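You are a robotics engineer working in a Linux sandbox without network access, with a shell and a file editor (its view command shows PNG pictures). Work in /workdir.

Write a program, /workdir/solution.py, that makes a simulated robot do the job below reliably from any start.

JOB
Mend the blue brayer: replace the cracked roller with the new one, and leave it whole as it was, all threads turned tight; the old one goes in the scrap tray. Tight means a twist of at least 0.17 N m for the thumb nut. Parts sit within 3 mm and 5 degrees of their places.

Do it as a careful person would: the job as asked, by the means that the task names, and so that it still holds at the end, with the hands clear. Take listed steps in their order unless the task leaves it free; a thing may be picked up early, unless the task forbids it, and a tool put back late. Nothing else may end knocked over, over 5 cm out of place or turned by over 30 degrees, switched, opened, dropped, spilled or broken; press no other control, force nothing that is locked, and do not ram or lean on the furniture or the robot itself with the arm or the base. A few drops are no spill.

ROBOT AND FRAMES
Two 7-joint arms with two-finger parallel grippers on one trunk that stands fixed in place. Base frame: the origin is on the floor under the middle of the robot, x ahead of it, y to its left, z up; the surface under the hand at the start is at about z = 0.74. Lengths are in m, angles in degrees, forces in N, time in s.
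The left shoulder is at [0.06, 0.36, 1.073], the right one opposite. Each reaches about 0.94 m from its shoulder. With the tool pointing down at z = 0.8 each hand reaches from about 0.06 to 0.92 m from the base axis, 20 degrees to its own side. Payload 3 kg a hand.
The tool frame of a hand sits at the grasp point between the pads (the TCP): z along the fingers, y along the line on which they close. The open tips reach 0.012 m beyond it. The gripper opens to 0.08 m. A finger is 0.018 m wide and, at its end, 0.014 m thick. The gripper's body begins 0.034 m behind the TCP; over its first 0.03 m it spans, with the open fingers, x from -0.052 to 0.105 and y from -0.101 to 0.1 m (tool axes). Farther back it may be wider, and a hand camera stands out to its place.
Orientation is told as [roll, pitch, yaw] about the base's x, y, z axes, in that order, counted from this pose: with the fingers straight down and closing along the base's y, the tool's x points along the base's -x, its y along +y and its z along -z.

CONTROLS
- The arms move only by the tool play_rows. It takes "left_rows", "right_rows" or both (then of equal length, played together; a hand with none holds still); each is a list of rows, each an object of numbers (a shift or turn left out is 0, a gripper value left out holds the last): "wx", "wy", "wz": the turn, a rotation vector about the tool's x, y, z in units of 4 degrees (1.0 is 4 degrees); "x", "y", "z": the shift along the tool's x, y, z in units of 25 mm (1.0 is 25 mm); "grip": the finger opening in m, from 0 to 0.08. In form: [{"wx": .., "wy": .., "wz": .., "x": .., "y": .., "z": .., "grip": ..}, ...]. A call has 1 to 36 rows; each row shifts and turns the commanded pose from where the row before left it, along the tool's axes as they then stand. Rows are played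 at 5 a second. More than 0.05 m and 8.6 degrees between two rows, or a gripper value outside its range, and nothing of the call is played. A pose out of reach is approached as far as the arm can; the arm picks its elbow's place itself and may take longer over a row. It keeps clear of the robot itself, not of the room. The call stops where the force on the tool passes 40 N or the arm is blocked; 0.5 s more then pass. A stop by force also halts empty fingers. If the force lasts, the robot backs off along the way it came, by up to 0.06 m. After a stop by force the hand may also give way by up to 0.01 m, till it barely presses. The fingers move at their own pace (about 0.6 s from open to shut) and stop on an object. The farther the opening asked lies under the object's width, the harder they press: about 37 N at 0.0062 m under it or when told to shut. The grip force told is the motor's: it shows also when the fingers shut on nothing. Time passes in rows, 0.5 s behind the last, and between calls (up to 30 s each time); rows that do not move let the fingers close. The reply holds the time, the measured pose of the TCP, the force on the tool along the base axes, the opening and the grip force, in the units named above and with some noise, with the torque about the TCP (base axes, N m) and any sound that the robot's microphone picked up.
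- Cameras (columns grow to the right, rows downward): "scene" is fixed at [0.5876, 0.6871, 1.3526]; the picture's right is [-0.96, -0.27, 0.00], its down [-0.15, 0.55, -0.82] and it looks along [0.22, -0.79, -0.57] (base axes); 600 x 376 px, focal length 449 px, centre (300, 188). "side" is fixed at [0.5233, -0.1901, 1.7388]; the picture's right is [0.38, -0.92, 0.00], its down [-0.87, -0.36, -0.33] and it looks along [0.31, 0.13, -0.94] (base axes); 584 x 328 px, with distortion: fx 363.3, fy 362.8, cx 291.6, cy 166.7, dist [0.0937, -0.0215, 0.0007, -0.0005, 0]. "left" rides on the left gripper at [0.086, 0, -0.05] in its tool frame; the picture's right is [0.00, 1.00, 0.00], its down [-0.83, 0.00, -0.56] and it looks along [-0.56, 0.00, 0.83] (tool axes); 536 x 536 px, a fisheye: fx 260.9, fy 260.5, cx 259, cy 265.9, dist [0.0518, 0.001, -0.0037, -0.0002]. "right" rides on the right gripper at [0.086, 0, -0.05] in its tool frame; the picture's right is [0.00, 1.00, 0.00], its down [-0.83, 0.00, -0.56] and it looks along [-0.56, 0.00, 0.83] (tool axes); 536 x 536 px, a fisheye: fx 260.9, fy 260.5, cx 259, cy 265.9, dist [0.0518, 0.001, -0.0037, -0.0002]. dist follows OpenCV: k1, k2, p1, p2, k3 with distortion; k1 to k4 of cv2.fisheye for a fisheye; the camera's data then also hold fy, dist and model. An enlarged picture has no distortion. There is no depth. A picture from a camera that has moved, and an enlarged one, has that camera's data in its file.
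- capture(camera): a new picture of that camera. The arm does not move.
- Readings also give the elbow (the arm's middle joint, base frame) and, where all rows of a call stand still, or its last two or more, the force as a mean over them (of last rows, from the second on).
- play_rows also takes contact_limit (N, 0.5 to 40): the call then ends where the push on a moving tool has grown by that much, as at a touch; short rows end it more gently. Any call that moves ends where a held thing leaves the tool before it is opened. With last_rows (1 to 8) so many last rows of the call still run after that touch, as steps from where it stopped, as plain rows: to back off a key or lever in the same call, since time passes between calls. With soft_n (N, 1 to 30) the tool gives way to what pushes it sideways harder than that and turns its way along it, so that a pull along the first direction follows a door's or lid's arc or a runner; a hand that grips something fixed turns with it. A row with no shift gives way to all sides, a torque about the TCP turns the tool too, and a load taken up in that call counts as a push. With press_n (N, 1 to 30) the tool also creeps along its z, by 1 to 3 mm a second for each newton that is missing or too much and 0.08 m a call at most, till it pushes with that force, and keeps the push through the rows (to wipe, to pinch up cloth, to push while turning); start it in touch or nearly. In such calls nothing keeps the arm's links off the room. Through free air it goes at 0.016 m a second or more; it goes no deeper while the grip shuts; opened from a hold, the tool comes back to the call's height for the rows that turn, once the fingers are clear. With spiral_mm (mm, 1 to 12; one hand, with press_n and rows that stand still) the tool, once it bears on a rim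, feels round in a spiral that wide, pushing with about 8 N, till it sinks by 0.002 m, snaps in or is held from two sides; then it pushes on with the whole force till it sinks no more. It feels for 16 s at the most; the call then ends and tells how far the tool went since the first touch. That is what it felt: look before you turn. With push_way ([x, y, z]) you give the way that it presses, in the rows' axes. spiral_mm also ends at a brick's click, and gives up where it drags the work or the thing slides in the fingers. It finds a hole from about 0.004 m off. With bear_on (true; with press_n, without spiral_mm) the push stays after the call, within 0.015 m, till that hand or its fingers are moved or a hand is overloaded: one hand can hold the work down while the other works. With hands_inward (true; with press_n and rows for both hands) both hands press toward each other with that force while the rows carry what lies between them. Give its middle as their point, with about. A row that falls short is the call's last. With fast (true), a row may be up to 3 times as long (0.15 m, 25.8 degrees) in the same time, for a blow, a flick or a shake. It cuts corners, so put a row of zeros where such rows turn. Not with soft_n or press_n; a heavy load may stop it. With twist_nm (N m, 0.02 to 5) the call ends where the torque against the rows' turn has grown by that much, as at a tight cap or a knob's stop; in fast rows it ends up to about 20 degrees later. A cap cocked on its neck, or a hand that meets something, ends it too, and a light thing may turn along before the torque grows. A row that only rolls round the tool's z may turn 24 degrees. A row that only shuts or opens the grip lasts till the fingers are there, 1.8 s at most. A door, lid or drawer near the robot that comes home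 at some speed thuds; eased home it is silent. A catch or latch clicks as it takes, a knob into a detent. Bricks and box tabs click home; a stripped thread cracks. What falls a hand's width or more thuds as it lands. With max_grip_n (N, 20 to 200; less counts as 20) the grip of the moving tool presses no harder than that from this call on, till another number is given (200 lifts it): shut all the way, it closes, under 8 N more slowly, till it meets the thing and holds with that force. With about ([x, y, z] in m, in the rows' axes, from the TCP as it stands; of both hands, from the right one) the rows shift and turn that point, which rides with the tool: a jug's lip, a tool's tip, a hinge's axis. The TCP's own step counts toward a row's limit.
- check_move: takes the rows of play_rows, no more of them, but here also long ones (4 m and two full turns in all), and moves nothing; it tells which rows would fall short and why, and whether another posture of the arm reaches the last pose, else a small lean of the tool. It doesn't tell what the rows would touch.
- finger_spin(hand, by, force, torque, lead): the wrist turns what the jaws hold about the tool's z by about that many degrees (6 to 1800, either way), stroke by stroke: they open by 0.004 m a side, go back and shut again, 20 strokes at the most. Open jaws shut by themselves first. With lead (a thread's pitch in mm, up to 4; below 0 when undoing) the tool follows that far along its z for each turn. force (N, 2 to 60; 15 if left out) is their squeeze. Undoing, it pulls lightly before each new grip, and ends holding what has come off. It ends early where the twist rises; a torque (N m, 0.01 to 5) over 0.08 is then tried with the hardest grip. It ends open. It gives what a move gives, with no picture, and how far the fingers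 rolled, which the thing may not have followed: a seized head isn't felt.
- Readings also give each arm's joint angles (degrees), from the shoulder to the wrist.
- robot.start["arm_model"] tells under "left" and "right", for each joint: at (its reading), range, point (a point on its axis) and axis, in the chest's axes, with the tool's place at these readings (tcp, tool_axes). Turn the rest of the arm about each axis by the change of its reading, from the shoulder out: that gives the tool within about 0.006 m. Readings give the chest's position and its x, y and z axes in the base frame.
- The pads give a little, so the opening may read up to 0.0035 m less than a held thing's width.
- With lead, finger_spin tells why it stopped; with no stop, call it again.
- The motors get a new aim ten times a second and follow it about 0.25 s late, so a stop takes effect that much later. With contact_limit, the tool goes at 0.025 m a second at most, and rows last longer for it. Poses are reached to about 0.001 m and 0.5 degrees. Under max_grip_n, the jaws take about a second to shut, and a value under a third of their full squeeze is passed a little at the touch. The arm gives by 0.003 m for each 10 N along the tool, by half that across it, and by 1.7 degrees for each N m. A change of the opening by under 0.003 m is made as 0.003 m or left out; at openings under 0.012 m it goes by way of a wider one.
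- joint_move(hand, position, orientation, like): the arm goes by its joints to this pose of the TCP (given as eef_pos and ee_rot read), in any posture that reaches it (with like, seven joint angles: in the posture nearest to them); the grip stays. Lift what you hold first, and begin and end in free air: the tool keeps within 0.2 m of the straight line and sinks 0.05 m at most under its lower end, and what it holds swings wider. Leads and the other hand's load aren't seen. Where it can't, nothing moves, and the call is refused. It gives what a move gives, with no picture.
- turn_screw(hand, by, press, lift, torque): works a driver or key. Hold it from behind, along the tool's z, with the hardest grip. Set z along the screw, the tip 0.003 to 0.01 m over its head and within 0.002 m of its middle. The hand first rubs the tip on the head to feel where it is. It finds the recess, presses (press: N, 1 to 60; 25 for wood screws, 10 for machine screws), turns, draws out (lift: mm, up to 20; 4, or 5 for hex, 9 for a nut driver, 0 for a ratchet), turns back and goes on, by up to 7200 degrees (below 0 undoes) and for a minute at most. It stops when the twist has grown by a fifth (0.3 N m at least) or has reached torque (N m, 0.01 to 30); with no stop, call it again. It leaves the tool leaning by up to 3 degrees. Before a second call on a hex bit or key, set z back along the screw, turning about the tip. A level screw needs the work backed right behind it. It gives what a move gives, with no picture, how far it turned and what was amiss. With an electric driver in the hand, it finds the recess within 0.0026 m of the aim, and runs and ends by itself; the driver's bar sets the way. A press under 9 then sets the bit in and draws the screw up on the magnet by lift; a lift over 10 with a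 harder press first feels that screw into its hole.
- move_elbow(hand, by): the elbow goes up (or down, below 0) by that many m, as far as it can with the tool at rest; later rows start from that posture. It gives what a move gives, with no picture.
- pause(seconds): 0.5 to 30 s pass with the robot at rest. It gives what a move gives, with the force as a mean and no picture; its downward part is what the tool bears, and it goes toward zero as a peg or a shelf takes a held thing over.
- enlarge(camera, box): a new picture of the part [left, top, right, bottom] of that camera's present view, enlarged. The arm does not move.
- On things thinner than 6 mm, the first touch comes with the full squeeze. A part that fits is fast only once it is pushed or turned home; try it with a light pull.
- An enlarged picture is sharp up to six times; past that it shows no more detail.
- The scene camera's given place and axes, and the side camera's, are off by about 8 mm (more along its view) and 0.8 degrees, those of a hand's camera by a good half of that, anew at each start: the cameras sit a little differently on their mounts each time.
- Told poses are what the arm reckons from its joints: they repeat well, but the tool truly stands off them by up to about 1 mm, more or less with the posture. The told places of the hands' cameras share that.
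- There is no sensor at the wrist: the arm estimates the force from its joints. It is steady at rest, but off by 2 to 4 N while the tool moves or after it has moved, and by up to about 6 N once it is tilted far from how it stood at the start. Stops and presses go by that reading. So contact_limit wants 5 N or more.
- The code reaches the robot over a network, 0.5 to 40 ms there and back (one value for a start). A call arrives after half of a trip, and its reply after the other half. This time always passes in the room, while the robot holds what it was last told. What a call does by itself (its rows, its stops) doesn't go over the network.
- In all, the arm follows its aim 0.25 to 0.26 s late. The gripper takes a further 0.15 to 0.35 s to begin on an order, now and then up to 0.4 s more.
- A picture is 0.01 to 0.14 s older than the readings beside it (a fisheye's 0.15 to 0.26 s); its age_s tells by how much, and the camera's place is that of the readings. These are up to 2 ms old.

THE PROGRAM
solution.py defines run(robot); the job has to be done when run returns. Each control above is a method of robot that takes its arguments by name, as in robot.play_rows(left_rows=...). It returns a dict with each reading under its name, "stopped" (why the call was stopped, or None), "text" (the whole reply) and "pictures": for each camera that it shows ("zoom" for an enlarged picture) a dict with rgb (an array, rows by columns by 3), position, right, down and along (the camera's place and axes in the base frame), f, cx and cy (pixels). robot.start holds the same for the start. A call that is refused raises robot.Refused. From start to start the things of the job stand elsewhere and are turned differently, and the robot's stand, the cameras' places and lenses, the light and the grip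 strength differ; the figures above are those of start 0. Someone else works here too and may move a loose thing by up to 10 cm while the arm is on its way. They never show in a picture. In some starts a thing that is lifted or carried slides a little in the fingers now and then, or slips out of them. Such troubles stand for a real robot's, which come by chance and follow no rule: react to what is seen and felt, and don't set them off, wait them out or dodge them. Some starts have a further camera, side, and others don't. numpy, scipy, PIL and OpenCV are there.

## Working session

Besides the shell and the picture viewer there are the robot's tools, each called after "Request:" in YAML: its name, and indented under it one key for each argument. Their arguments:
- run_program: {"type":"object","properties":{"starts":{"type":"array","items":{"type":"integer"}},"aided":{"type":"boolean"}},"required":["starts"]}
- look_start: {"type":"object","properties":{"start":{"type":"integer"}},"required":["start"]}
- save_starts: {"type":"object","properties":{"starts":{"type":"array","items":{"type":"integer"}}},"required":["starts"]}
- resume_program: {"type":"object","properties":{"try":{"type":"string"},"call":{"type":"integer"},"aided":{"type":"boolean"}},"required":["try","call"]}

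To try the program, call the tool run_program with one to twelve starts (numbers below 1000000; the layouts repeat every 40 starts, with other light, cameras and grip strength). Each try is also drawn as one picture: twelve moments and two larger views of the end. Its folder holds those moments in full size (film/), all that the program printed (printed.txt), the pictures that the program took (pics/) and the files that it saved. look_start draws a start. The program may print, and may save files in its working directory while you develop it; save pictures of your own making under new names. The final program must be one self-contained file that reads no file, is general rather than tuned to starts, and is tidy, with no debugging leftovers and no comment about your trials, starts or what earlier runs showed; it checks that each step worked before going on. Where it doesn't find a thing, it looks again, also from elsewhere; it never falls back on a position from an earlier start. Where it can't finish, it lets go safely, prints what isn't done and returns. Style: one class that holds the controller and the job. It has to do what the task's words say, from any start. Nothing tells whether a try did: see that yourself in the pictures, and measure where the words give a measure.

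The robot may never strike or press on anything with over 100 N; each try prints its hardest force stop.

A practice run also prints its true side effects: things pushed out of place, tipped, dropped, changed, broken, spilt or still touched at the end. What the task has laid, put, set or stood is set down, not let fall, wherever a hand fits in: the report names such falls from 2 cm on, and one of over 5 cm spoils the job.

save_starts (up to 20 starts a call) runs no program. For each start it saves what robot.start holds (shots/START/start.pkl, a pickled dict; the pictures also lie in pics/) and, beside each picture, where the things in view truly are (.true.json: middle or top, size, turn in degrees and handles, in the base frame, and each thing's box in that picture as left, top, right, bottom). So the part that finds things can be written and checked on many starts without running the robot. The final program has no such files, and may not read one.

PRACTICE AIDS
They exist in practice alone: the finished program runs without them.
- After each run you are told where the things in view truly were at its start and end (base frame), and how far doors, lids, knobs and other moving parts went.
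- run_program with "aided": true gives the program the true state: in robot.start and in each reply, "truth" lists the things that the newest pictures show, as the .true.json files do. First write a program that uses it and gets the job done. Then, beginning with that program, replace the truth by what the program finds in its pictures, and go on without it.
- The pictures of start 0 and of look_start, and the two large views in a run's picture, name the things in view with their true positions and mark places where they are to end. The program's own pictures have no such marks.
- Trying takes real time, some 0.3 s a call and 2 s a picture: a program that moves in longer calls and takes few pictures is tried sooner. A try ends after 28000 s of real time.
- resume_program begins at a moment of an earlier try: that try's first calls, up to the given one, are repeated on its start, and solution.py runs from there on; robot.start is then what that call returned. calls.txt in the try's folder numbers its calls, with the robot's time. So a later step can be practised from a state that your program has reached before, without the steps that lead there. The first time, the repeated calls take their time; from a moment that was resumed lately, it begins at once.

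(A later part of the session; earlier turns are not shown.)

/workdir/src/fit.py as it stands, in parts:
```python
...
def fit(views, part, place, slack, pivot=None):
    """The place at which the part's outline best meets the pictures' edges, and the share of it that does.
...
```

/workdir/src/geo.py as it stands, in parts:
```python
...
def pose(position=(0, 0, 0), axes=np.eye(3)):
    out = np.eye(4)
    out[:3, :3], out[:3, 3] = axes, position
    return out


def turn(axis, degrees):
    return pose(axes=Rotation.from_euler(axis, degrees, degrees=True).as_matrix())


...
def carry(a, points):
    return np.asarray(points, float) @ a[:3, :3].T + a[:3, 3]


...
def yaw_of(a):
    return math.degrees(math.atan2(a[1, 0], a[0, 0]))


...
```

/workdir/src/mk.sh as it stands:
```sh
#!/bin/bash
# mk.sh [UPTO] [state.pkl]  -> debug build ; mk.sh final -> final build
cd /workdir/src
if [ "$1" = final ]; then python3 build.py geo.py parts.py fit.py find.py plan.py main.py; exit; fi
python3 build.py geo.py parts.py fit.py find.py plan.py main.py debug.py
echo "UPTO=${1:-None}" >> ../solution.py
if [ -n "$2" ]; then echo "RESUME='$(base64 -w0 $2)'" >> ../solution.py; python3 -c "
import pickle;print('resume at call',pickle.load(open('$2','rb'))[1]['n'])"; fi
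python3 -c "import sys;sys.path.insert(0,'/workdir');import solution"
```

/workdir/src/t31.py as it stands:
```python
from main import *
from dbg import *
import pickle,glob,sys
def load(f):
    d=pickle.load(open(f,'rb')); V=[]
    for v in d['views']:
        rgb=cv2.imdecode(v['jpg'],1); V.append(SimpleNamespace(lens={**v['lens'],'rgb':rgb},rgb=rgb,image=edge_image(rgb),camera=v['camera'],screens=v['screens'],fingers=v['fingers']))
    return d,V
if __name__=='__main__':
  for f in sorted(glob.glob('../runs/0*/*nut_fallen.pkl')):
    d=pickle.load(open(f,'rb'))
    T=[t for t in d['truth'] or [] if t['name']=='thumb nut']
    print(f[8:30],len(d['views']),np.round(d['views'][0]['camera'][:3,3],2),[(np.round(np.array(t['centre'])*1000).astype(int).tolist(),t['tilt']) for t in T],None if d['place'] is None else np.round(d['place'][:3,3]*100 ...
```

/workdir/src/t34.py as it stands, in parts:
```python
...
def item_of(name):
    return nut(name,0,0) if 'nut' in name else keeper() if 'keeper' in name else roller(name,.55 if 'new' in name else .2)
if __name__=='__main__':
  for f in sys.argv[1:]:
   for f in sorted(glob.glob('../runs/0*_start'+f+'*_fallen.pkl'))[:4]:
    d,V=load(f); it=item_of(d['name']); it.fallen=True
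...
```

```bash
cd /workdir/src; for f in geo parts fit find plan main; do cp $f.py old/${f}_035.py; done; ./mk.sh None; echo "CHAOS={'nut':2,'plate':2,'roller':2,'brayer':1}" >> ../solution.py; cat debug.py | head -90
```

```text
from main import *
import pickle,base64,time,traceback,sys
np.set_printoptions(suppress=True,precision=1,linewidth=220)
SEED=0; CHAOS=None; STRESS={}; UPTO=None; RESUME=None; SAVE=True; LOG=None
def show(p): return '-' if p is None else '%s%s'%(np.round(p[:3,3]*1000,1),np.round(Rotation.from_matrix(p[:3,:3]).as_euler('xyz',degrees=True),1))
_fit=fit; FITS=[]
def fit(views,part,place,slack,pivot=None):
    out=_fit(views,part,place,slack,pivot); FITS.append((place,slack,pivot,*out)); return out
class Logged(Mender):
    n=0; depth=0; k=0
    def say(s,*a): print('%4d %6.1f'%(s.n,s.readings['time_s'])+' '*s.depth,*a,file=LOG,flush=True)
    def call(s,control,**a):
        if control=='joint_move': s.say('joint_move',a['hand'],s.readings[a['hand']+'_joint angles'])
        rep=super().call(control,**a); s.n+=1
        if control=='joint_move': s.say('   ->',rep['stopped'],s.readings[a['hand']+'_joint angles'],s.readings[a['hand']+'_eef_pos'])
        extra=[l for l in rep['text'].split('\n') if l.strip() and 'joints allow' not in l and 'stops so far' not in l and l.split(':')[0].split('_')[0] not in('left','right','time','chest position','chest axes','left joints','right joints')]
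        if control=='play_rows' and (rep['stopped'] or extra):
            s.say('!',{k:v for k,v in a.items() if 'rows' not in k},rep['stopped'],[e[:200] for e in extra],'F',rep['right_contact_force'],rep['left_contact_force'],'T',rep['right_ft_torque'])
        return rep
    def follow(s,hand,goal):
        if CHAOS and s.load and s.load.name.split()[-1] in CHAOS and s.drops.get(s.load.name,0)<CHAOS[s.load.name.split()[-1]] and s.rng.random()<.5:
            s.drops[s.load.name]=s.drops.get(s.load.name,0)+1
            path=[s.tool(hand)]
            for g in s.route(hand,goal): path+=line(hand,path[-1],g,.016)
            rows=[row(a,b) for a,b in zip(path,path[1:])]; k=int(s.rng.integers(2,len(rows)+1)) if len(rows)>2 else len(rows)
            rows=rows[:k+2]; rows[k-1]['grip']=s.load.width+.008
            s.play(hand,rows); s.say('INJECTED slip',k,len(path),show(s.load.place)); s.play(hand,[{'z':-1}]); s.play(hand,[{'grip':0}])
            return False
        return super().follow(hand,goal)
    def truth(s,item):
        name={'brayer':'brayer frame','instruction board':'leaflet'}.get(item.name,item.name.replace('near ','').replace('far ',''))
        T=[t for t in s.readings.get('truth',[]) if t['name']==name and 'centre' in t]
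        if not T or item.place is None: return ''
        c={'brayer frame':(0,.042,.026),'keeper plate':(0,-.022,.010),'thumb nut':(0,0,.008),'scrap tray':(0,0,.015),'roller cradle':(0,0,.018)}.get(name,(0,0,0))
        p=carry(item.place,c) if name!='leaflet' else carry(item.place@turn('y',-27),(.0965,0,.13))
        t=min(T,key=lambda t:np.linalg.norm(p-t['centre']))
        return 'err%s yaw %.1f/%s tilt %s'%(np.round((p-t['centre'])*1000,1),yaw_of(item.place),t['yaw'],t['tilt'])
    def keep(s,views,item,tag,extra=None):
        if not SAVE or not views: return
        s.k+=1; name='v%03d_%d_%s_%s'%(s.k,s.n,item.name.replace(' ',''),tag)
        pickle.dump(dict(views=[dict(lens={k:v for k,v in v.lens.items() if k!='rgb'},jpg=cv2.imencode('.jpg',v.rgb,[1,96])[1],camera=v.camera,screens=v.screens,fingers=v.fingers) for v in views],
            part=item.part,name=item.name,fits=list(FITS),place=item.place,truth=s.readings.get('truth'),extra=extra),open(name+'.pkl','wb'))
    def match(s,views,item,slack,pivot=None):
        before=item.place; FITS.clear(); ok=super().match(views,item,slack,pivot)
        st=offset(before,item.place)
        s.say('match',item.name,len(views),ok,'share',[round(f[-1],2) for f in FITS],'step',np.r_[st[:3]*1000,np.degrees(st[3:])],s.truth(item)); s.keep(views,item,'match'); return ok
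    def spot(s,hand,view,plan,item):
        FITS.clear(); t=time.process_time(); ok=super().spot(hand,view,plan,item)
        s.say('spot',hand,item.name,ok,show(item.place),s.truth(item),'cpu %.1f'%(time.process_time()-t),sorted([round(f[-1],2) for f in FITS])[::-1][:8]); s.keep([view],item,'spot',s.table); return ok
    def look(s,hand,points):
        views=super().look(hand,points); s.looks=getattr(s,'looks',[])+[views]; s.looks=s.looks[-6:]; return views
    def spot_fallen(s,hand,view,plan,item):
        s.looks=[]; ok=super().spot_fallen(hand,view,plan,item); s.keep([view]+sum(s.looks,[]),item,'fallen',dict(table=s.table,obstacles=s.obstacles(item),lost=item.lost,sizes=[len(l) for l in s.looks])); return ok
    def best_lie(s,views,item,place):
        p,sh=super().best_lie(views,item,place); keep=item.place; item.place=p
        s.say('lie',item.name,len(views),'share %.2f'%sh,None if p is None else (np.round(carry(p,item.part.bounds.mid)*1000),'tilt %.0f'%math.degrees(math.acos(np.clip(p[2,2],-1,1)))),s.truth(item)); item.place=keep
        FITS.clear()
        if keep is not None: s.keep(views,item,'lie',dict(table=s.table,obstacles=s.obstacles(item),found=p))
        return p,sh
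    def stress(s,item,count):
        s.release_brayer()
        for k in range(count):
            s.say('------------ DROP',k,item.name); n=s.n; t0=s.readings['time_s']; R=s.rng
            try:
                for _ in range(5):
                    if s.load or s.take(item,s.ways(item,item.place,plain_ways(['right'],item.grips))[0]): break
                for _ in range(500):
                    u=R.random(); g=1 if item.part is NUT else 1.6
                    p=carry(s.brayer.place,(R.uniform(-.08,.07)*g,R.uniform(-.08*g,.02),0)) if u<.55 else (s.cradle if u<.65 and s.cradle.place is not None else s.new if u<.75 and item is not s.new else s.brayer).place[:3,3]+R.uniform(-.12,.12,3)*(1,1,0)
                    lean=R.choice([0,0,15,30,45,-20]) if item.part is NUT else R.choice([0,0,10])
                    t=upright((*p[:2],TABLE+.03),R.uniform(-40,120))@turn('y',lean)
                    if p[0]<s.table['front']+.085*g or p[1]>.12 or not reaches('right',raised(t,.06),.02) or not reaches('right',t,.02): continue
                    for lift in np.arange(0,.1,.004):
                        B=hand_bodies(raised(t,lift),item.opening)+[(item.bulk,raised(t,lift)@s.grasp)]
                        if lowest(B)>.009 and least_gap(B,s.obstacles(item))>.008: break
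                    else: continue
                    t=raised(t,lift+(R.uniform(0,.015) if item.part is NUT else 0))
                    if math.dist(t[:2,3],s.board.place[:2,3])>.1 and least_gap(B,[(s.board.bulk,s.board.place)])>.039: break
                if not s.travel('right',t): s.say('NATURAL slip')
                else:
                    v=R.normal(size=2)*.3; s.play('right',[{'grip':item.width+.008,'x':v[0]*.5,'y':v[1]*.2}]); s.say('INJECTED',show(s.load.place)); s.play('right',[{'z':-.4}])
                s.retrieve(); first=s.truth(item)
                s.set_aside(item,seat_ways(item) if item is not s.old else plain_ways(['right'],item.grips))
                s.say('RESULT ok',item.name,'first:',first,'| end:',s.truth(item),'calls',s.n-n,'time %.0f'%(s.readings['time_s']-t0))
            except Exception:
                s.say('RESULT FAIL',item.name,traceback.format_exc().strip().split('\n')[-1],[(t['centre'],t['tilt']) for t in s.readings.get('truth',[]) if t['name'] in item.name]); traceback.print_exc(file=LOG); raise
    def calibrate(s,hand):
        FITS.clear(); ok=super().calibrate(hand); s.say('calib',hand,ok,show(s.correction[hand]),[round(f[-1],2) for f in FITS],s.truth(s.brayer),s.table); return ok
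    def steer(s,hand,goal):
        n=s.n; super().steer(hand,goal); st=offset(goal,s.tool(hand))
```

Request:
run_program:
  starts: [322,323,325,329,330,331,333,336,338,340,349,357]
  aided: true

```text
start 322: the program ran to its end; ended at 1657 s after 957 calls; force stops 0; side effects: none; picture: runs/035_start322/film.png
truly, at the start (base frame, m): brayer frame middle [0.635, -0.133, 0.766], turned -5.0 degrees; new roller middle [0.82, -0.096, 0.762], turned 105.0 degrees; keeper plate middle [0.629, -0.197, 0.786], turned -5.0 degrees; thumb nut middle [0.581, -0.171, 0.789], turned -5.0 degrees; thumb nut middle [0.681, -0.179, 0.789], turned -5.0 degrees; cracked roller middle [0.628, -0.217, 0.77], turned -5.0 degrees; scrap top [0.71, 0.15, 0.744], turned -87.0 degrees; scrap tray middle [0.71, 0.15, 0.755], turned -87.0 degrees; leaflet middle [1.002, 0.008, 0.873], turned -99.0 degrees; roller cradle middle [0.71, -0.39, 0.758], turned 0.0 degrees
truly, at the end (base frame, m): brayer frame middle [0.635, -0.133, 0.766], turned -5.0 degrees; new roller middle [0.629, -0.217, 0.77], turned -5.0 degrees; keeper plate middle [0.63, -0.198, 0.786], turned -5.0 degrees; thumb nut middle [0.582, -0.171, 0.789], turned -24.0 degrees; thumb nut middle [0.681, -0.179, 0.789], turned 51.0 degrees; cracked roller middle [0.71, 0.151, 0.766], turned 3.0 degrees; scrap top [0.71, 0.15, 0.744], turned -87.0 degrees; roller cradle middle [0.713, -0.39, 0.758], turned -1.0 degrees; scrap tray middle [0.71, 0.15, 0.755], turned -87.0 degrees
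done

start 323: the program ran to its end; ended at 917 s after 503 calls; force stops 0; side effects: none; picture: runs/035_start323/film.png
truly, at the start (base frame, m): brayer frame middle [0.79, -0.031, 0.766], turned -54.0 degrees; new roller middle [0.812, -0.368, 0.768], turned 105.0 degrees; keeper plate middle [0.738, -0.069, 0.786], turned -54.0 degrees; thumb nut middle [0.727, -0.015, 0.789], turned -54.0 degrees; thumb nut middle [0.785, -0.096, 0.789], turned -54.0 degrees; cracked roller middle [0.722, -0.08, 0.77], turned -54.0 degrees; scrap top [0.81, 0.2, 0.744], turned -87.0 degrees; scrap tray middle [0.81, 0.2, 0.755], turned -87.0 degrees
truly, at the end (base frame, m): brayer frame middle [0.702, -0.007, 0.766], turned 6.0 degrees; new roller middle [0.812, -0.368, 0.768], turned 105.0 degrees; keeper plate middle [0.735, -0.527, 0.75], turned 0.0 degrees; thumb nut middle [0.753, -0.265, 0.748], turned -156.0 degrees; thumb nut middle [0.693, -0.305, 0.748], turned -76.0 degrees; cracked roller middle [0.712, -0.091, 0.77], turned 6.0 degrees; scrap top [0.81, 0.2, 0.744], turned -87.0 degrees; roller cradle middle [0.816, -0.386, 0.758], turned 1.0 degrees; scrap tray middle [0.81, 0.2, 0.755], turned -87.0 degrees
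FAILED step 5 call 502 RuntimeError: the cracked roller is nowhere to be seen

start 325: the program ran to its end; ended at 1419 s after 793 calls; force stops 0; side effects: none; picture: runs/035_start325/film.png
truly, at the start (base frame, m): brayer frame middle [0.743, 0.037, 0.766], turned -23.0 degrees; new roller middle [0.691, -0.165, 0.762], turned 162.0 degrees; keeper plate middle [0.718, -0.022, 0.786], turned -23.0 degrees; thumb nut middle [0.681, 0.018, 0.789], turned -23.0 degrees; thumb nut middle [0.773, -0.021, 0.789], turned -23.0 degrees; cracked roller middle [0.711, -0.04, 0.77], turned -23.0 degrees; scrap top [0.76, 0.25, 0.744], turned -87.0 degrees; roller cradle middle [0.76, -0.29, 0.758], turned 0.0 degrees; scrap tray middle [0.76, 0.25, 0.755], turned -87.0 degrees
truly, at the end (base frame, m): brayer frame middle [0.743, 0.038, 0.766], turned -23.0 degrees; new roller middle [0.711, -0.04, 0.77], turned 157.0 degrees; keeper plate middle [0.719, -0.022, 0.786], turned -23.0 degrees; thumb nut middle [0.681, 0.019, 0.789], turned -18.0 degrees; thumb nut middle [0.773, -0.02, 0.789], turned 8.0 degrees; cracked roller middle [0.76, 0.251, 0.766], turned 3.0 degrees; scrap top [0.761, 0.25, 0.744], turned -87.0 degrees; roller cradle middle [0.76, -0.289, 0.758], turned 0.0 degrees; scrap tray middle [0.761, 0.25, 0.755], turned -87.0 degrees
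done

start 329: the program ran to its end; ended at 1716 s after 977 calls; force stops 0; side effects: none; picture: runs/035_start329/film.png
truly, at the start (base frame, m): brayer frame middle [0.746, -0.133, 0.766], turned -59.0 degrees; new roller middle [0.788, -0.389, 0.77], turned 0.0 degrees; keeper plate middle [0.691, -0.166, 0.786], turned -59.0 degrees; thumb nut middle [0.685, -0.112, 0.789], turned -59.0 degrees; thumb nut middle [0.736, -0.198, 0.789], turned -59.0 degrees; cracked roller middle [0.674, -0.176, 0.77], turned -59.0 degrees; scrap top [0.76, 0.15, 0.744], turned -87.0 degrees; scrap tray middle [0.76, 0.15, 0.755], turned -87.0 degrees; roller cradle middle [0.788, -0.429, 0.758], turned 0.0 degrees
truly, at the end (base frame, m): brayer frame middle [0.747, -0.132, 0.766], turned -59.0 degrees; new roller middle [0.675, -0.176, 0.77], turned -59.0 degrees; keeper plate middle [0.692, -0.165, 0.786], turned -59.0 degrees; thumb nut middle [0.685, -0.11, 0.789], turned -73.0 degrees; thumb nut middle [0.736, -0.196, 0.789], turned -2.0 degrees; cracked roller middle [0.742, 0.163, 0.766], turned 170.0 degrees; scrap top [0.76, 0.15, 0.744], turned -87.0 degrees; roller cradle middle [0.793, -0.427, 0.758], turned 1.0 degrees; scrap tray middle [0.76, 0.15, 0.755], turned -87.0 degrees
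done

start 330: the program ran to its end; ended at 1380 s after 734 calls; force stops 0; side effects: none; picture: runs/035_start330/film.png
truly, at the start (base frame, m): brayer frame middle [0.662, -0.063, 0.766], turned 48.0 degrees; new roller middle [0.71, -0.279, 0.762], turned 15.0 degrees; keeper plate middle [0.71, -0.106, 0.786], turned 48.0 degrees; thumb nut middle [0.66, -0.128, 0.789], turned 48.0 degrees; thumb nut middle [0.727, -0.053, 0.789], turned 48.0 degrees; cracked roller middle [0.725, -0.119, 0.77], turned 48.0 degrees; scrap top [0.71, 0.15, 0.744], turned -87.0 degrees; roller cradle middle [0.71, -0.39, 0.758], turned 0.0 degrees; scrap tray middle [0.71, 0.15, 0.755], turned -87.0 degrees; leaflet middle [0.99, -0.214, 0.873], turned -76.0 degrees
truly, at the end (base frame, m): brayer frame middle [0.6, -0.048, 0.766], turned 6.0 degrees; new roller middle [0.71, -0.279, 0.762], turned 15.0 degrees; keeper plate middle [0.655, -0.528, 0.75], turned 0.0 degrees; thumb nut middle [0.695, -0.205, 0.748], turned -11.0 degrees; thumb nut middle [0.735, -0.145, 0.748], turned -106.0 degrees; cracked roller middle [0.702, 0.069, 0.762], turned -9.0 degrees; scrap top [0.711, 0.159, 0.744], turned -90.0 degrees; roller cradle middle [0.71, -0.39, 0.758], turned 0.0 degrees; scrap tray middle [0.711, 0.159, 0.755], turned -90.0 degrees
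FAILED step 5 call 733 RuntimeError: the cracked roller would not be set aside

start 331: the program ran to its end; ended at 1447 s after 825 calls; force stops 0; side effects: none; picture: runs/035_start331/film.png
truly, at the start (base frame, m): brayer frame middle [0.665, -0.076, 0.766], turned 41.0 degrees; new roller middle [0.838, 0.09, 0.762], turned -111.0 degrees; keeper plate middle [0.707, -0.125, 0.786], turned 41.0 degrees; thumb nut middle [0.655, -0.14, 0.789], turned 41.0 degrees; thumb nut middle [0.73, -0.075, 0.789], turned 41.0 degrees; cracked roller middle [0.72, -0.139, 0.77], turned 41.0 degrees; scrap top [0.71, 0.25, 0.744], turned -87.0 degrees; roller cradle middle [0.71, -0.29, 0.758], turned 0.0 degrees; scrap tray middle [0.71, 0.25, 0.755], turned -87.0 degrees
truly, at the end (base frame, m): brayer frame middle [0.664, -0.076, 0.766], turned 41.0 degrees; new roller middle [0.719, -0.139, 0.77], turned -140.0 degrees; keeper plate middle [0.706, -0.124, 0.786], turned 40.0 degrees; thumb nut middle [0.653, -0.14, 0.789], turned 29.0 degrees; thumb nut middle [0.729, -0.075, 0.789], turned 139.0 degrees; cracked roller middle [0.709, 0.25, 0.766], turned -177.0 degrees; scrap top [0.71, 0.25, 0.744], turned -87.0 degrees; roller cradle middle [0.71, -0.29, 0.758], turned 0.0 degrees; scrap tray middle [0.71, 0.25, 0.755], turned -87.0 degrees
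done

start 333: the program ran to its end; ended at 1354 s after 789 calls; force stops 0; side effects: none; picture: runs/035_start333/film.png
truly, at the start (base frame, m): brayer frame middle [0.736, 0.05, 0.766], turned -27.0 degrees; new roller middle [0.709, -0.3, 0.768], turned 98.0 degrees; keeper plate middle [0.706, -0.008, 0.786], turned -27.0 degrees; thumb nut middle [0.672, 0.035, 0.789], turned -27.0 degrees; thumb nut middle [0.761, -0.01, 0.789], turned -27.0 degrees; cracked roller middle [0.697, -0.025, 0.77], turned -27.0 degrees; scrap top [0.71, 0.25, 0.744], turned -87.0 degrees; scrap tray middle [0.71, 0.25, 0.755], turned -87.0 degrees; roller cradle middle [0.733, -0.278, 0.758], turned 5.0 degrees
truly, at the end (base frame, m): brayer frame middle [0.736, 0.05, 0.766], turned -27.0 degrees; new roller middle [0.698, -0.025, 0.77], turned 153.0 degrees; keeper plate middle [0.706, -0.008, 0.786], turned -27.0 degrees; thumb nut middle [0.672, 0.035, 0.789], turned -23.0 degrees; thumb nut middle [0.761, -0.011, 0.789], turned 78.0 degrees; cracked roller middle [0.708, 0.27, 0.766], turned 3.0 degrees; scrap top [0.709, 0.251, 0.744], turned -87.0 degrees; roller cradle middle [0.733, -0.278, 0.758], turned 5.0 degrees; scrap tray middle [0.709, 0.251, 0.755], turned -87.0 degrees
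done

start 336: the program ran to its end; ended at 726 s after 370 calls; force stops 0; side effects: none; picture: runs/035_start336/film.png
truly, at the start (base frame, m): brayer frame middle [0.791, 0.069, 0.766], turned -64.0 degrees; new roller middle [0.763, -0.113, 0.77], turned -1.0 degrees; keeper plate middle [0.732, 0.041, 0.786], turned -64.0 degrees; thumb nut middle [0.731, 0.096, 0.789], turned -64.0 degrees; thumb nut middle [0.774, 0.005, 0.789], turned -64.0 degrees; cracked roller middle [0.715, 0.032, 0.77], turned -64.0 degrees; scrap top [0.76, 0.3, 0.744], turned -87.0 degrees; roller cradle middle [0.762, -0.153, 0.758], turned -1.0 degrees; scrap tray middle [0.76, 0.3, 0.755], turned -87.0 degrees
truly, at the end (base frame, m): 
FAILED step 3 call 369 RuntimeError: the far thumb nut would not be set aside

start 338: the program ran to its end; ended at 1462 s after 836 calls; force stops 0; side effects: none; picture: runs/035_start338/film.png
truly, at the start (base frame, m): brayer frame middle [0.699, -0.146, 0.766], turned 6.0 degrees; new roller middle [0.878, -0.074, 0.762], turned 52.0 degrees; keeper plate middle [0.705, -0.21, 0.786], turned 6.0 degrees; thumb nut middle [0.653, -0.192, 0.789], turned 6.0 degrees; thumb nut middle [0.753, -0.183, 0.789], turned 6.0 degrees; cracked roller middle [0.707, -0.229, 0.77], turned 6.0 degrees; scrap top [0.81, 0.2, 0.744], turned -87.0 degrees; roller cradle middle [0.81, -0.34, 0.758], turned 0.0 degrees; scrap tray middle [0.81, 0.2, 0.755], turned -87.0 degrees
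truly, at the end (base frame, m): brayer frame middle [0.698, -0.145, 0.766], turned 5.0 degrees; new roller middle [0.707, -0.229, 0.77], turned 5.0 degrees; keeper plate middle [0.705, -0.21, 0.786], turned 5.0 degrees; thumb nut middle [0.652, -0.192, 0.789], turned 111.0 degrees; thumb nut middle [0.752, -0.182, 0.789], turned 62.0 degrees; cracked roller middle [0.811, 0.201, 0.766], turned -177.0 degrees; scrap top [0.81, 0.2, 0.744], turned -87.0 degrees; roller cradle middle [0.81, -0.34, 0.758], turned 0.0 degrees; scrap tray middle [0.81, 0.2, 0.755], turned -87.0 degrees
done

start 340: the program ran to its end; ended at 1540 s after 897 calls; force stops 0; side effects: none; picture: runs/035_start340/film.png
truly, at the start (base frame, m): brayer frame middle [0.76, -0.094, 0.766], turned 31.0 degrees; new roller middle [0.899, -0.327, 0.77], turned -19.0 degrees; keeper plate middle [0.793, -0.15, 0.786], turned 31.0 degrees; thumb nut middle [0.739, -0.156, 0.789], turned 31.0 degrees; thumb nut middle [0.825, -0.105, 0.789], turned 31.0 degrees; cracked roller middle [0.803, -0.166, 0.77], turned 31.0 degrees; scrap top [0.81, 0.2, 0.744], turned -87.0 degrees; scrap tray middle [0.81, 0.2, 0.755], turned -87.0 degrees; roller cradle middle [0.886, -0.365, 0.758], turned -19.0 degrees
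truly, at the end (base frame, m): brayer frame middle [0.76, -0.095, 0.766], turned 31.0 degrees; new roller middle [0.804, -0.167, 0.77], turned 31.0 degrees; keeper plate middle [0.794, -0.15, 0.786], turned 31.0 degrees; thumb nut middle [0.739, -0.156, 0.789], turned 12.0 degrees; thumb nut middle [0.825, -0.105, 0.789], turned -44.0 degrees; cracked roller middle [0.811, 0.2, 0.766], turned -177.0 degrees; scrap top [0.81, 0.2, 0.744], turned -87.0 degrees; roller cradle middle [0.886, -0.365, 0.758], turned -19.0 degrees; scrap tray middle [0.81, 0.2, 0.755], turned -87.0 degrees
done

start 349: the program ran to its end; ended at 1319 s after 706 calls; force stops 0; side effects: none; picture: runs/035_start349/film.png
truly, at the start (base frame, m): brayer frame middle [0.691, 0.022, 0.766], turned 1.0 degrees; new roller middle [0.825, 0.087, 0.762], turned -96.0 degrees; keeper plate middle [0.692, -0.042, 0.786], turned 1.0 degrees; thumb nut middle [0.642, -0.021, 0.789], turned 1.0 degrees; thumb nut middle [0.742, -0.018, 0.789], turned 1.0 degrees; cracked roller middle [0.693, -0.061, 0.77], turned 1.0 degrees; scrap top [0.76, 0.25, 0.744], turned -87.0 degrees; roller cradle middle [0.76, -0.29, 0.758], turned 0.0 degrees; scrap tray middle [0.76, 0.25, 0.755], turned -87.0 degrees
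truly, at the end (base frame, m): brayer frame middle [0.666, 0.022, 0.766], turned 10.0 degrees; new roller middle [0.629, -0.179, 0.762], turned -90.0 degrees; keeper plate middle [0.746, -0.44, 0.75], turned 0.0 degrees; thumb nut middle [0.745, -0.177, 0.748], turned -165.0 degrees; thumb nut middle [0.645, -0.357, 0.748], turned -76.0 degrees; cracked roller middle [0.738, 0.162, 0.762], turned -13.0 degrees; scrap top [0.761, 0.257, 0.744], turned -90.0 degrees; roller cradle middle [0.76, -0.29, 0.758], turned 0.0 degrees; scrap tray middle [0.761, 0.257, 0.755], turned -90.0 degrees
FAILED step 5 call 705 RuntimeError: the cracked roller would not be set aside

start 357: the program ran to its end; ended at 1538 s after 885 calls; force stops 0; side effects: none; picture: runs/035_start357/film.png
truly, at the start (base frame, m): brayer frame middle [0.699, 0.109, 0.766], turned -10.0 degrees; new roller middle [0.813, -0.146, 0.768], turned 63.0 degrees; keeper plate middle [0.688, 0.045, 0.786], turned -10.0 degrees; thumb nut middle [0.642, 0.076, 0.789], turned -10.0 degrees; thumb nut middle [0.741, 0.059, 0.789], turned -10.0 degrees; cracked roller middle [0.684, 0.026, 0.77], turned -10.0 degrees; scrap top [0.76, 0.35, 0.744], turned -87.0 degrees; scrap tray middle [0.76, 0.35, 0.755], turned -87.0 degrees; roller cradle middle [0.834, -0.165, 0.758], turned -26.0 degrees
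truly, at the end (base frame, m): brayer frame middle [0.699, 0.11, 0.766], turned -10.0 degrees; new roller middle [0.685, 0.027, 0.77], turned -10.0 degrees; keeper plate middle [0.689, 0.046, 0.786], turned -10.0 degrees; thumb nut middle [0.643, 0.077, 0.789], turned 68.0 degrees; thumb nut middle [0.741, 0.06, 0.789], turned 9.0 degrees; cracked roller middle [0.765, 0.351, 0.766], turned 3.0 degrees; scrap top [0.761, 0.35, 0.744], turned -87.0 degrees; scrap tray middle [0.761, 0.35, 0.755], turned -87.0 degrees; roller cradle middle [0.835, -0.165, 0.758], turned -26.0 degrees
done
```

```bash
cd /workdir/runs; cat last.sh; echo; bash last.sh 035_start323 1,24p 230; echo ------; bash last.sh 035_start330 1,30p 200
```

```text
n=$(grep -n "INJECTED\|held thing left" $1/log.txt | tail -${4:-1} | head -1 | cut -d: -f1); echo "## $1"; tail -n +$n $1/log.txt | grep -vE "steer miss|stops so far|retrieve|look_closely|ease |^  *File|^    [a-z]" | sed -n "$2" | sed 's/ thumb nut//; s/array//; s/  */ /g' | cut -c1-${3:-150}

## 035_start323
 293 548.5 INJECTED slip 6 25 [700.5 -39.1 829.4][16.9 -9. 22.3]
 297 554.2 find cracked roller
 303 564.9 lie cracked roller 1 share 0.46 (([693., -90., 796.]), 'tilt 1') err[-19.3 1.2 26.1] yaw 5.9/6.0 tilt 90
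 305 567.0 lie cracked roller 1 share 0.47 (([692., -90., 798.]), 'tilt 1') err[-19.6 1.3 28.1] yaw -174.6/6.0 tilt 90
 307 569.0 lie cracked roller 1 share 0.45 (([692., -90., 799.]), 'tilt 3') err[-19.9 1.3 29.3] yaw -174.8/6.0 tilt 90
 309 570.8 lie cracked roller 1 share 0.35 (([673., -93., 796.]), 'tilt 4') err[-39. -2. 26.3] yaw -179.8/6.0 tilt 90
 309 570.8 spot right cracked roller False - cpu 9.4 []
 314 584.0 lie cracked roller 1 share 0.40 (([730., -82., 801.]), 'tilt 0') err[17.9 9.1 30.5] yaw 6.0/6.0 tilt 90
 316 586.0 lie cracked roller 1 share 0.45 (([718., -83., 804.]), 'tilt 5') err[ 5.9 8.1 34.2] yaw 5.5/6.0 tilt 90
 319 588.0 lie cracked roller 2 share 0.35 (([730., -81., 803.]), 'tilt 3') err[18.5 9.7 33.2] yaw -173.9/6.0 tilt 90
 322 590.4 lie cracked roller 2 share 0.29 (([732., -81., 800.]), 'tilt 8') err[19.6 9.8 30.3] yaw 7.8/6.0 tilt 90
 322 590.4 spot right cracked roller False - cpu 9.9 []
 327 606.8 lie cracked roller 1 share 0.47 (([ 693., -100., 803.]), 'tilt 7') err[-18.9 -9.2 33.2] yaw 3.1/6.0 tilt 90
 329 608.9 lie cracked roller 1 share 0.45 (([691., -99., 802.]), 'tilt 6') err[-20.6 -8.2 32.3] yaw -176.6/6.0 tilt 90
 331 611.0 lie cracked roller 1 share 0.58 (([707., -96., 785.]), 'tilt 2') err[-4.7 -5. 15.4] yaw 6.7/6.0 tilt 90
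 333 613.2 lie cracked roller 1 share 0.39 (([688., -96., 794.]), 'tilt 7') err[-24.2 -5.4 24.1] yaw 9.5/6.0 tilt 90
 333 613.2 spot right cracked roller True [707.3 -96. 785.4][-0. 1.9 6.7] err[-4.7 -5. 15.4] yaw 6.7/6.0 tilt 90 cpu 12.0 []
 333 613.2 lay -> False
 333 613.2 take cracked roller Way(left,[686.2 -99.7 791.8][ 167.7 12.8 -176.5])
 338 635.8 lie cracked roller 1 share 0.00 None 
 338 635.8 find cracked roller
 344 652.4 lie cracked roller 1 share 0.46 (([718., -99., 794.]), 'tilt 3') err[ 6.5 -8.2 24.3] yaw 3.6/6.0 tilt 90
 346 654.1 lie cracked roller 1 share 0.37 (([ 717., -101., 795.]), 'tilt 19') err[ 4.7 -9.6 25.3] yaw 172.4/6.0 tilt 90
 348 655.8 lie cracked roller 1 share 0.49 (([ 719., -102., 799.]), 'tilt 1') err[ 7. -10.8 28.7] yaw 6.8/6.0 tilt 90
------
## 035_start330
 268 492.8 INJECTED slip 9 19 [666.9 -47. 814. ][ 5.7 5.9 -38. ]
 272 497.7 find cracked roller
 278 511.1 lie cracked roller 1 share 0.52 (([702., 60., 771.]), 'tilt 0') err[-0.5 -9.2 9. ] yaw 170.7/-9.0 tilt 18
 280 513.1 lie cracked roller 1 share 0.55 (([701., 60., 771.]), 'tilt 0') err[-0.6 -9.4 9.3] yaw -9.4/-9.0 tilt 18
 282 515.0 lie cracked roller 1 share 0.32 (([699., 60., 771.]), 'tilt 12') err[-3.2 -9.2 8.9] yaw 6.0/-9.0 tilt 18
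 284 516.9 lie cracked roller 1 share 0.28 (([704., 43., 784.]), 'tilt 30') err[ 1.7 -26.4 21.6] yaw 37.8/-9.0 tilt 18
 284 516.9 spot right cracked roller True [701.4 59.6 771.3][-0. -0.4 -9.4] err[-0.6 -9.4 9.3] yaw -9.4/-9.0 tilt 18 cpu 8.9 []
 284 516.9 lay -> False
 284 516.9 take cracked roller Way(left,[700.9 57. 776.7][153. 0.4 170.6])
 289 537.4 lie cracked roller 1 share 0.00 None 
 289 537.4 find cracked roller
 295 551.3 lie cracked roller 1 share 0.36 (([713., 83., 791.]), 'tilt 1') err[11.2 14.4 29.5] yaw 0.5/-9.0 tilt 18
 297 553.3 lie cracked roller 1 share 0.38 (([697., 88., 807.]), 'tilt 24') err[-5.2 18.6 44.8] yaw 173.7/-9.0 tilt 18
 299 555.1 lie cracked roller 1 share 0.26 (([710., 93., 804.]), 'tilt 17') err[ 7.9 24.2 42.2] yaw -3.1/-9.0 tilt 18
 301 556.8 lie cracked roller 1 share 0.36 (([695., 82., 791.]), 'tilt 5') err[-6.7 13.5 29.4] yaw -1.1/-9.0 tilt 18
 301 556.8 spot left cracked roller False - cpu 9.6 []
 306 570.9 lie cracked roller 1 share 0.44 (([695., 66., 777.]), 'tilt 7') err[-6.8 -3.4 14.7] yaw -5.6/-9.0 tilt 18
 308 573.2 lie cracked roller 1 share 0.42 (([695., 66., 777.]), 'tilt 7') err[-6.9 -3.4 14.8] yaw 174.2/-9.0 tilt 18
 310 575.5 lie cracked roller 1 share 0.34 (([701., 67., 773.]), 'tilt 13') err[-1.1 -1.7 10.7] yaw 175.4/-9.0 tilt 18
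 312 577.6 lie cracked roller 1 share 0.28 (([703., 69., 783.]), 'tilt 28') err[ 0.8 -0.2 20.7] yaw 171.0/-9.0 tilt 18
 312 577.6 spot left cracked roller False - cpu 11.2 []
 318 594.0 lie cracked roller 1 share 0.57 (([699., 61., 772.]), 'tilt 1') err[-3.4 -8.4 10.4] yaw 171.9/-9.0 tilt 18
 320 596.0 lie cracked roller 1 share 0.59 (([699., 61., 772.]), 'tilt 1') err[-3.2 -8.1 10.1] yaw -8.0/-9.0 tilt 18
 322 598.1 lie cracked roller 1 share 0.59 (([699., 60., 773.]), 'tilt 0') err[-3.5 -8.6 10.6] yaw -8.7/-9.0 tilt 18
 324 600.1 lie cracked roller 1 share 0.29 (([728., 61., 777.]), 'tilt 15') err[26. -8.1 15.1] yaw 16.5/-9.0 tilt 18
 324 600.1 spot right cracked roller True [698.5 60.4 772.6][-0. 0.2 -8.7] err[-3.5 -8.6 10.6] yaw -8.7/-9.0 tilt 18 cpu 11.1 []
 324 600.1 take -> False
 324 600.1 take cracked roller Way(left,[698.2 57.7 777.9][153. -0.2 171.3])
 329 619.3 lie cracked roller 1 share 0.00 None 
 329 619.3 find cracked roller
```

```bash
cd /workdir/runs; bash last.sh 035_start349 1,26p 200; echo ------; bash last.sh 035_start336 1,26p 200
```

```text
## 035_start349
 451 832.0 ! {} stopped in row 1 (left hand): the held thing left the tool; the commanded pose is now the measured one ['stopped in row 1 (left hand): the held thing left the tool; the commanded pose 
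 453 834.5 close_on left [746.7 148.2 779.6][153.1 0.1 166.6] -> False gaps 0.0557 0.0559 F [0.9, -1.9, -0.8]
 453 834.5 take -> False
 453 834.5 take cracked roller Way(left,[727.4 153.6 779.9][161.1 0.1 166.6])
 456 845.1 lie cracked roller 1 share 0.00 None 
 456 845.1 find cracked roller
 462 856.2 lie cracked roller 1 share 0.00 None 
 464 857.8 lie cracked roller 1 share 0.32 (([733., 174., 808.]), 'tilt 29') err[-5.3 11.7 45.9] yaw 176.9/-13.0 tilt 68
 466 859.6 lie cracked roller 1 share 0.35 (([719., 166., 778.]), 'tilt 20') err[-18.6 3.8 15.6] yaw 169.2/-13.0 tilt 68
 468 861.3 lie cracked roller 1 share 0.30 (([735., 177., 790.]), 'tilt 2') err[-2.8 15.1 28.1] yaw -0.0/-13.0 tilt 68
 468 861.3 spot left cracked roller False - cpu 8.4 []
 473 873.0 lie cracked roller 1 share 0.36 (([742., 173., 783.]), 'tilt 26') err[ 4.2 10.7 20.9] yaw 151.4/-13.0 tilt 68
 476 874.6 lie cracked roller 2 share 0.23 (([749., 185., 801.]), 'tilt 16') err[10.9 23.4 38.8] yaw -3.4/-13.0 tilt 68
 479 876.3 lie cracked roller 2 share 0.24 (([724., 180., 793.]), 'tilt 4') err[-13.8 18.1 31.2] yaw 0.8/-13.0 tilt 68
 482 877.9 lie cracked roller 2 share 0.29 (([748., 188., 813.]), 'tilt 32') err[ 9.5 26.1 50.7] yaw 7.6/-13.0 tilt 68
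 482 877.9 spot left cracked roller False - cpu 8.6 []
 488 893.4 lie cracked roller 1 share 0.49 (([735., 152., 769.]), 'tilt 4') err[ -2.7 -10.4 7.2] yaw 162.1/-13.0 tilt 68
 490 895.2 lie cracked roller 1 share 0.50 (([735., 151., 769.]), 'tilt 4') err[ -2.9 -10.7 7.4] yaw 161.7/-13.0 tilt 68
 492 897.0 lie cracked roller 1 share 0.63 (([736., 157., 765.]), 'tilt 1') err[-1.7 -5.1 3.3] yaw 169.1/-13.0 tilt 68
 494 898.7 lie cracked roller 1 share 0.60 (([736., 156., 766.]), 'tilt 1') err[-1.8 -5.5 3.6] yaw 168.4/-13.0 tilt 68
 494 898.7 spot right cracked roller True [736.3 156.9 765.3][ 0.5 -1. 169.1] err[-1.7 -5.1 3.3] yaw 169.1/-13.0 tilt 68 cpu 9.1 []
 494 898.7 take -> False
 494 898.7 make_room cracked roller
 494 898.7 shift_roller cracked roller
 499 921.9 lie cracked roller 1 share 0.00 None 
 499 921.9 find cracked roller
------
## 035_start336
 254 487.1 INJECTED slip 5 24 [676.4 -24.8 800.2][-0.3 0.3 67.6]
 258 491.8 find far
 268 509.8 lie far 1 share 0.73 (([685., -84., 748.]), 'tilt 178') 
 268 509.8 spot right far True [684.7 -84. 756.3][-179.8 -1.6 -179.5] cpu 4.4 []
 268 509.8 lay -> False
 268 509.8 tip_up far
 268 509.8 take far Way(right,[684.4 -84. 758.1][180. 12. -50.])
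 272 527.3 lie far 1 share 0.65 (([688., -85., 752.]), 'tilt 63') 
 279 531.2 match roller cradle 6 True share [0.63] step [ 0.3 0.2 0. 0. -0. 0.2] 
 279 531.2 take -> False
 279 531.2 tip_up -> True
 279 531.2 tip_up far
 279 531.2 take far Way(right,[685.1 -84.8 762.1][-180. 0. -180.])
 282 542.5 lie far 1 share 0.75 (([685., -84., 748.]), 'tilt 178') 
 284 548.0 match roller cradle 1 True share [0.61, 0.61] step [-0.1 0.9 -0. -0. 0. -0.2] 
 284 548.0 take -> False
 284 548.0 tip_up -> True
 284 548.0 tip_up far
 284 548.0 take far Way(right,[684.4 -83.8 758.1][180. 12. -50.])
 287 561.3 lie far 1 share 0.63 (([688., -85., 752.]), 'tilt 62') 
 294 565.1 match roller cradle 6 True share [0.6, 0.58] step [ 0.1 -0.8 0. 0. -0. 0.3] 
 294 565.1 take -> False
 294 565.1 tip_up -> True
 294 565.1 tip_up far
 294 565.1 take far Way(right,[684.9 -85.1 761.8][-180. 0. -180.])
 297 576.8 lie far 1 share 0.75 (([685., -84., 748.]), 'tilt 178') 
```

```bash
cd /workdir/src; cat fit.py | sed -n 28,141p; cd ../runs; grep -h "held thing left" 0[23]*/log.txt | wc -l; for r in 035_start330 035_start349 035_start323; do ls $r | grep -E "roller_(fallen|lie)" | head -4 | tr '\n' ' '; echo; done; ls 035_start336 | grep -E "nut_(fallen|lie)" | tail -30 | head -5 | tr '\n' ' '
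```

```text
def trace(view, points, tangents, pivot, local):
    """Pixels and normals of an outline, pixels per metre, and its motion along the normals as the pivot is nudged."""
    def pixels_of(step, where):
        return project(view.lens, carry(inverse(view.camera) @ nudge(pivot, step) @ local, where))

    pixels = pixels_of(np.zeros(6), points)
    way = pixels_of(np.zeros(6), points + 1e-4 * tangents) - pixels
    normal = way[:, ::-1] * [1, -1] / (np.linalg.norm(way, axis=1, keepdims=True) + 1e-12)
    slope = np.stack([((pixels_of(step, points) - pixels) * normal).sum(1) for step in 1e-5 * np.eye(6)], 1) / 1e-5
    scale = view.lens["f"] / np.linalg.norm(carry(pivot @ local, points) - view.camera[:3, 3], axis=1)
    return pixels, normal, scale, slope


def edges_across(view, pixels, normal, reach):
    """For each point, the offsets and strengths of the picture's edges along its normal."""
    steps = np.arange(-reach - 2, reach + 3)
    line = pixels[:, None] + steps[:, None] * normal[:, None]
    side = normal[:, None, ::-1] * [1.5, -1.5]
    before, middle, after = (sample(view.image, line + k * side) for k in (-1, 0, 1))
    profile = (before + middle + after) / 3
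    across = np.linalg.norm(profile[:, 2:] - profile[:, :-2], axis=-1) / 2
    lengthwise = np.linalg.norm(after - before, axis=-1)[:, 2:-2] / 3
    a, b, c = across[:, :-2], across[:, 1:-1], across[:, 2:]
    peak = (b > a) & (b >= c) & (b > 2 * lengthwise)
    offsets = steps[2:-2] + np.where(peak, (a - c) / np.where(peak, 2 * (a - 2 * b + c), 1), 0)
    return offsets, peak * b ** 2 / (b ** 2 + 0.015 ** 2)


def hunt(views, part, pivot, local, slack, width):
    """A few distinct nudges within the slack that lay most of the outline on edges."""
    steps, total, count = DRAWS * slack, np.zeros(len(DRAWS)), 1
    for view in views:
        points, tangents = in_sight(view, part, pivot @ local)
        every = 1 + len(points) // 300
        if len(points) >= 8:
            pixels, normal, scale, slope = trace(view, points[::every], tangents[::every], pivot, local)
            moves = np.clip(np.round(np.einsum("dk,nk->dn", steps, slope)), -150, 150).astype(int)
            reach = np.abs(moves).max() + 1
            strength = edges_across(view, pixels, normal, reach)[1]
            near = max(1, round(0.7 * width * np.median(scale)))
            strength = uniform_filter1d(maximum_filter1d(strength, 2 * near + 1, axis=1), 2 * near + 1, axis=1)
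            total += every * strength[np.arange(len(pixels)), moves + reach].sum(1)
            count += len(points)
    merit, best = total / count - 0.004 * (DRAWS ** 2).sum(1), []
    for _ in range(3):
        best.append(steps[merit.argmax()])
        merit[np.linalg.norm((steps - best[-1]) * [1, 1, 1, 0.03, 0.03, 0.03], axis=1) < 2.5 * width] = -1
    return best


def polish(views, part, pivot, local, slack, width, step):
    """Draws the outline onto the nearest edges; gives the nudge and the share of the outline that lies on edges."""
    prior = 1 / slack ** 2
    for stage, spread in enumerate(np.geomspace(width, 0.00025, 9)):
        if stage % 5 == 0:
            shown = [(view, *in_sight(view, part, nudge(pivot, step) @ local)) for view in views]
        matrix, vector, support = np.diag(prior), -prior * step, [np.zeros(10)]
        for view, points, tangents in shown:
            if len(points) >= 8:
                pixels, normal, scale, slope = trace(view, points, tangents, nudge(pivot, step), local)
                sigma = np.maximum(spread * scale, 0.7)[:, None]
                offsets, strength = edges_across(view, pixels, normal, int(min(2.5 * sigma.max(), 40)) + 1)
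                pull = strength * np.exp(-0.5 * (offsets / sigma) ** 2)
                total = pull.sum(1)
                weight = total / (total + 0.3) / (3 * sigma[:, 0]) ** 2
                matrix = matrix + slope.T @ (slope * weight[:, None])
                vector = vector + slope.T @ ((pull * offsets).sum(1) / (total + 1e-9) * weight)
                support.append((strength * (np.abs(offsets) < 2.2 * sigma)).max(1))
        step = step + np.linalg.solve(matrix, vector)
    return step, float(np.concatenate(support).mean())


def fit(views, part, place, slack, pivot=None):
    """The place at which the part's outline best meets the pictures' edges, and the share of it that does.

    slack holds the likely errors of the given place along and about the pivot's axes, in mm and degrees.
    """
    pivot = place if pivot is None else pivot
    local = inverse(pivot) @ place
    slack = np.r_[np.array(slack[:3]) / 1000, np.radians(slack[3:])] + 1e-6
    width = np.clip(0.3 * slack[:3].max(), 0.0006, 0.002)
    starts = [np.zeros(6)] + hunt(views, part, pivot, local, slack, width)
    results = [polish(views, part, pivot, local, slack, width, step) for step in starts]
    step, share = max(results, key=lambda r: r[1] - 0.002 * ((r[0] / slack) ** 2).sum())
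    return nudge(pivot, step) @ local, share


def agree(seen, part, place, known):
    """The one place on the table, and the correction of the camera, that bring several sightings of a part to agree.

    seen holds each sighting's views and the place that they gave; known is the correction made before.
    """
    sights = []
    for views, own in seen:
        for view in views:
            points = in_sight(view, part, own)[0][::10]
            if len(points):
                sights.append((view.camera, points, carry(inverse(view.camera) @ own, points), len(views)))

    def unpack(x):
        return place @ flat(x[0] / 1000, x[1] / 1000, x[2], 0), nudge(np.eye(4), x[3:] / 1000)

    def misses(x):
        at, correction = unpack(x)
        out = [offset(np.eye(4), known @ correction) / (0.005, 0.005, 0.005, 0.01, 0.01, 0.01)]
        for camera, points, theirs, shared in sights:
            ours = carry(inverse(camera @ correction) @ at, points)
            miss = ours * (np.linalg.norm(theirs, axis=1) / np.linalg.norm(ours, axis=1))[:, None] - theirs
            out.append(miss.ravel() / 0.0003 * math.sqrt(8 / len(points) / shared))
        return np.concatenate(out)

    return unpack(least_squares(misses, np.zeros(9)).x)
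28
v038_282_crackedroller_lie.pkl v039_284_crackedroller_lie.pkl v040_284_crackedroller_fallen.pkl v042_289_crackedroller_lie.pkl 
v048_353_crackedroller_lie.pkl v049_355_crackedroller_lie.pkl v050_357_crackedroller_lie.pkl v051_357_crackedroller_fallen.pkl 
v042_309_crackedroller_fallen.pkl v044_322_crackedroller_fallen.pkl v046_333_crackedroller_lie.pkl v047_333_crackedroller_fallen.pkl 
v023_161_nearthumbnut_fallen.pkl v025_165_nearthumbnut_lie.pkl v037_268_farthumbnut_fallen.pkl v039_272_farthumbnut_lie.pkl v041_282_farthumbnut_lie.pkl 
```

```bash
cd /workdir/src; cat > t40.py <<'EOF'
from t34 import *
C={'keeper plate':(0,-.022,.010),'thumb nut':(0,0,.008)}
def truth_of(d,p):
    name=d['name'].replace('near ','').replace('far ','')
    T=[t for t in d['truth'] or [] if t['name']==name and 'centre' in t]
    c=carry(p,C.get(name,(0,0,0)))
    if not T: return None,c
    return min(T,key=lambda t:math.dist(t['centre'],c)),c
if __name__=='__main__':
  for f in sys.argv[1:]:
   for f in sorted(glob.glob('../runs/0*_start'+f+'*_lie.pkl'))[:6]:
    d,V=load(f); it=item_of(d['name']); p=d['extra']['found']
    if p is None: p=d['place']
    t,c=truth_of(d,p)
    if t is None or math.dist(t['centre'],c)>.03: continue
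    eye=V[0].camera[:3,3]; p0=pose(t['centre']-c)@p; ray=(c-eye)/math.dist(c,eye); out=[]
    for dep in (0,.012,-.012):
        at=pose(dep*ray)@p0
        q,sh=fit(V,it.part,at,1.5*np.array(it.fallen_slack),pose(carry(at,it.part.bounds.mid))@turn('z',yaw_of(at)))
        out.append('%.2f %s'%(sh,np.round((truth_of(d,q)[1]-t['centre'])*1000).astype(int)))
    print(f.split('start')[1][:8],d['name'][:5],'found',np.round((c-t['centre'])*1000).astype(int),'|',' | '.join(out))
EOF
export OMP_NUM_THREADS=1 OPENBLAS_NUM_THREADS=1; python3 t40.py 330/v0 349/v0 323/v0 329/v 333/v 357/v
```

```text
330/v038 crack found [-3 -9  9] | 0.41 [ 0  3 -1] | 0.41 [ 0  3 -2] | 0.35 [-2 -1  2]
330/v042 crack found [-1 -9  9] | 0.62 [0 2 1] | 0.61 [0 2 1] | 0.60 [0 2 1]
330/v047 crack found [-3 -8 10] | 0.59 [0 0 1] | 0.60 [0 1 0] | 0.58 [-1 -1  2]
330/v048 crack found [-3 -9 11] | 0.55 [0 0 1] | 0.57 [0 2 0] | 0.57 [-1 -1  2]
349/v028 near  found [0 1 0] | 0.76 [ 1  1 -1] | 0.75 [ 2  1 -2] | 0.75 [0 1 0]
349/v053 crack found [-3  1  9] | 0.75 [0 1 1] | 0.76 [0 1 1] | 0.75 [0 1 1]
323/v025 near  found [0 0 0] | 0.74 [ 0  1 -1] | 0.75 [ 0  2 -2] | 0.71 [0 0 0]
323/v049 crack found [-5 -5 15] | 0.75 [0 0 1] | 0.65 [4 1 1] | 0.76 [0 0 1]
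323/v052 crack found [-5 -4 14] | 0.71 [0 0 1] | 0.55 [ 2  2 -3] | 0.72 [0 0 1]
323/v056 crack found [-5 -4 14] | 0.75 [0 0 1] | 0.62 [5 1 0] | 0.77 [0 0 1]
329/v034 far t found [-7  1  3] | 0.69 [-2 -1 -4] | 0.77 [  6  -1 -13] | 0.87 [-11  -1   7]
329/v041 far t found [2 0 0] | 0.77 [ 2  1 -1] | 0.75 [ 3  1 -3] | 0.71 [1 0 1]
329/v042 far t found [1 0 0] | 0.72 [ 2  0 -1] | 0.75 [ 3  0 -2] | 0.73 [1 0 0]
329/v050 keepe found [1 0 1] | 0.37 [ 0  0 -1] | 0.37 [ 0  0 -2] | 0.31 [ 0 -1  3]
329/v053 keepe found [0 0 0] | 0.80 [0 0 0] | 0.80 [0 0 0] | 0.80 [0 0 0]
333/v017 new r found [-1  0  0] | 0.74 [-1  0  0] | 0.73 [-1  0  0] | 0.73 [-1  0  0]
333/v018 new r found [-1  0  0] | 0.71 [-1  0  0] | 0.71 [-1  0  0] | 0.71 [-1  0  0]
333/v019 new r found [0 1 5] | 0.34 [-2  2 -1] | 0.37 [-2  3 -3] | 0.29 [-1 -3  5]
333/v022 new r found [0 0 0] | 0.79 [-1  0  0] | 0.80 [-1  0  0] | 0.79 [-1  0  0]
333/v024 new r found [1 0 0] | 0.80 [0 0 0] | 0.80 [0 0 0] | 0.80 [0 0 1]
333/v025 new r found [-6  0  4] | 0.80 [0 0 0] | 0.80 [0 0 0] | 0.79 [0 0 0]
357/v017 new r found [1 0 0] | 0.70 [1 0 0] | 0.70 [1 0 0] | 0.70 [1 0 0]
357/v018 new r found [1 0 0] | 0.70 [1 0 0] | 0.71 [1 0 0] | 0.72 [1 0 0]
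357/v019 new r found [-7  1  1] | 0.70 [1 0 0] | 0.70 [1 0 0] | 0.71 [1 0 0]
357/v022 new r found [ 1  0 -1] | 0.78 [0 0 0] | 0.78 [0 0 0] | 0.78 [0 0 0]
357/v023 new r found [ 0  0 -1] | 0.80 [0 0 0] | 0.80 [0 0 0] | 0.80 [0 0 0]
357/v024 new r found [ 0  0 -1] | 0.81 [0 0 0] | 0.81 [0 0 0] | 0.81 [0 0 0]
```

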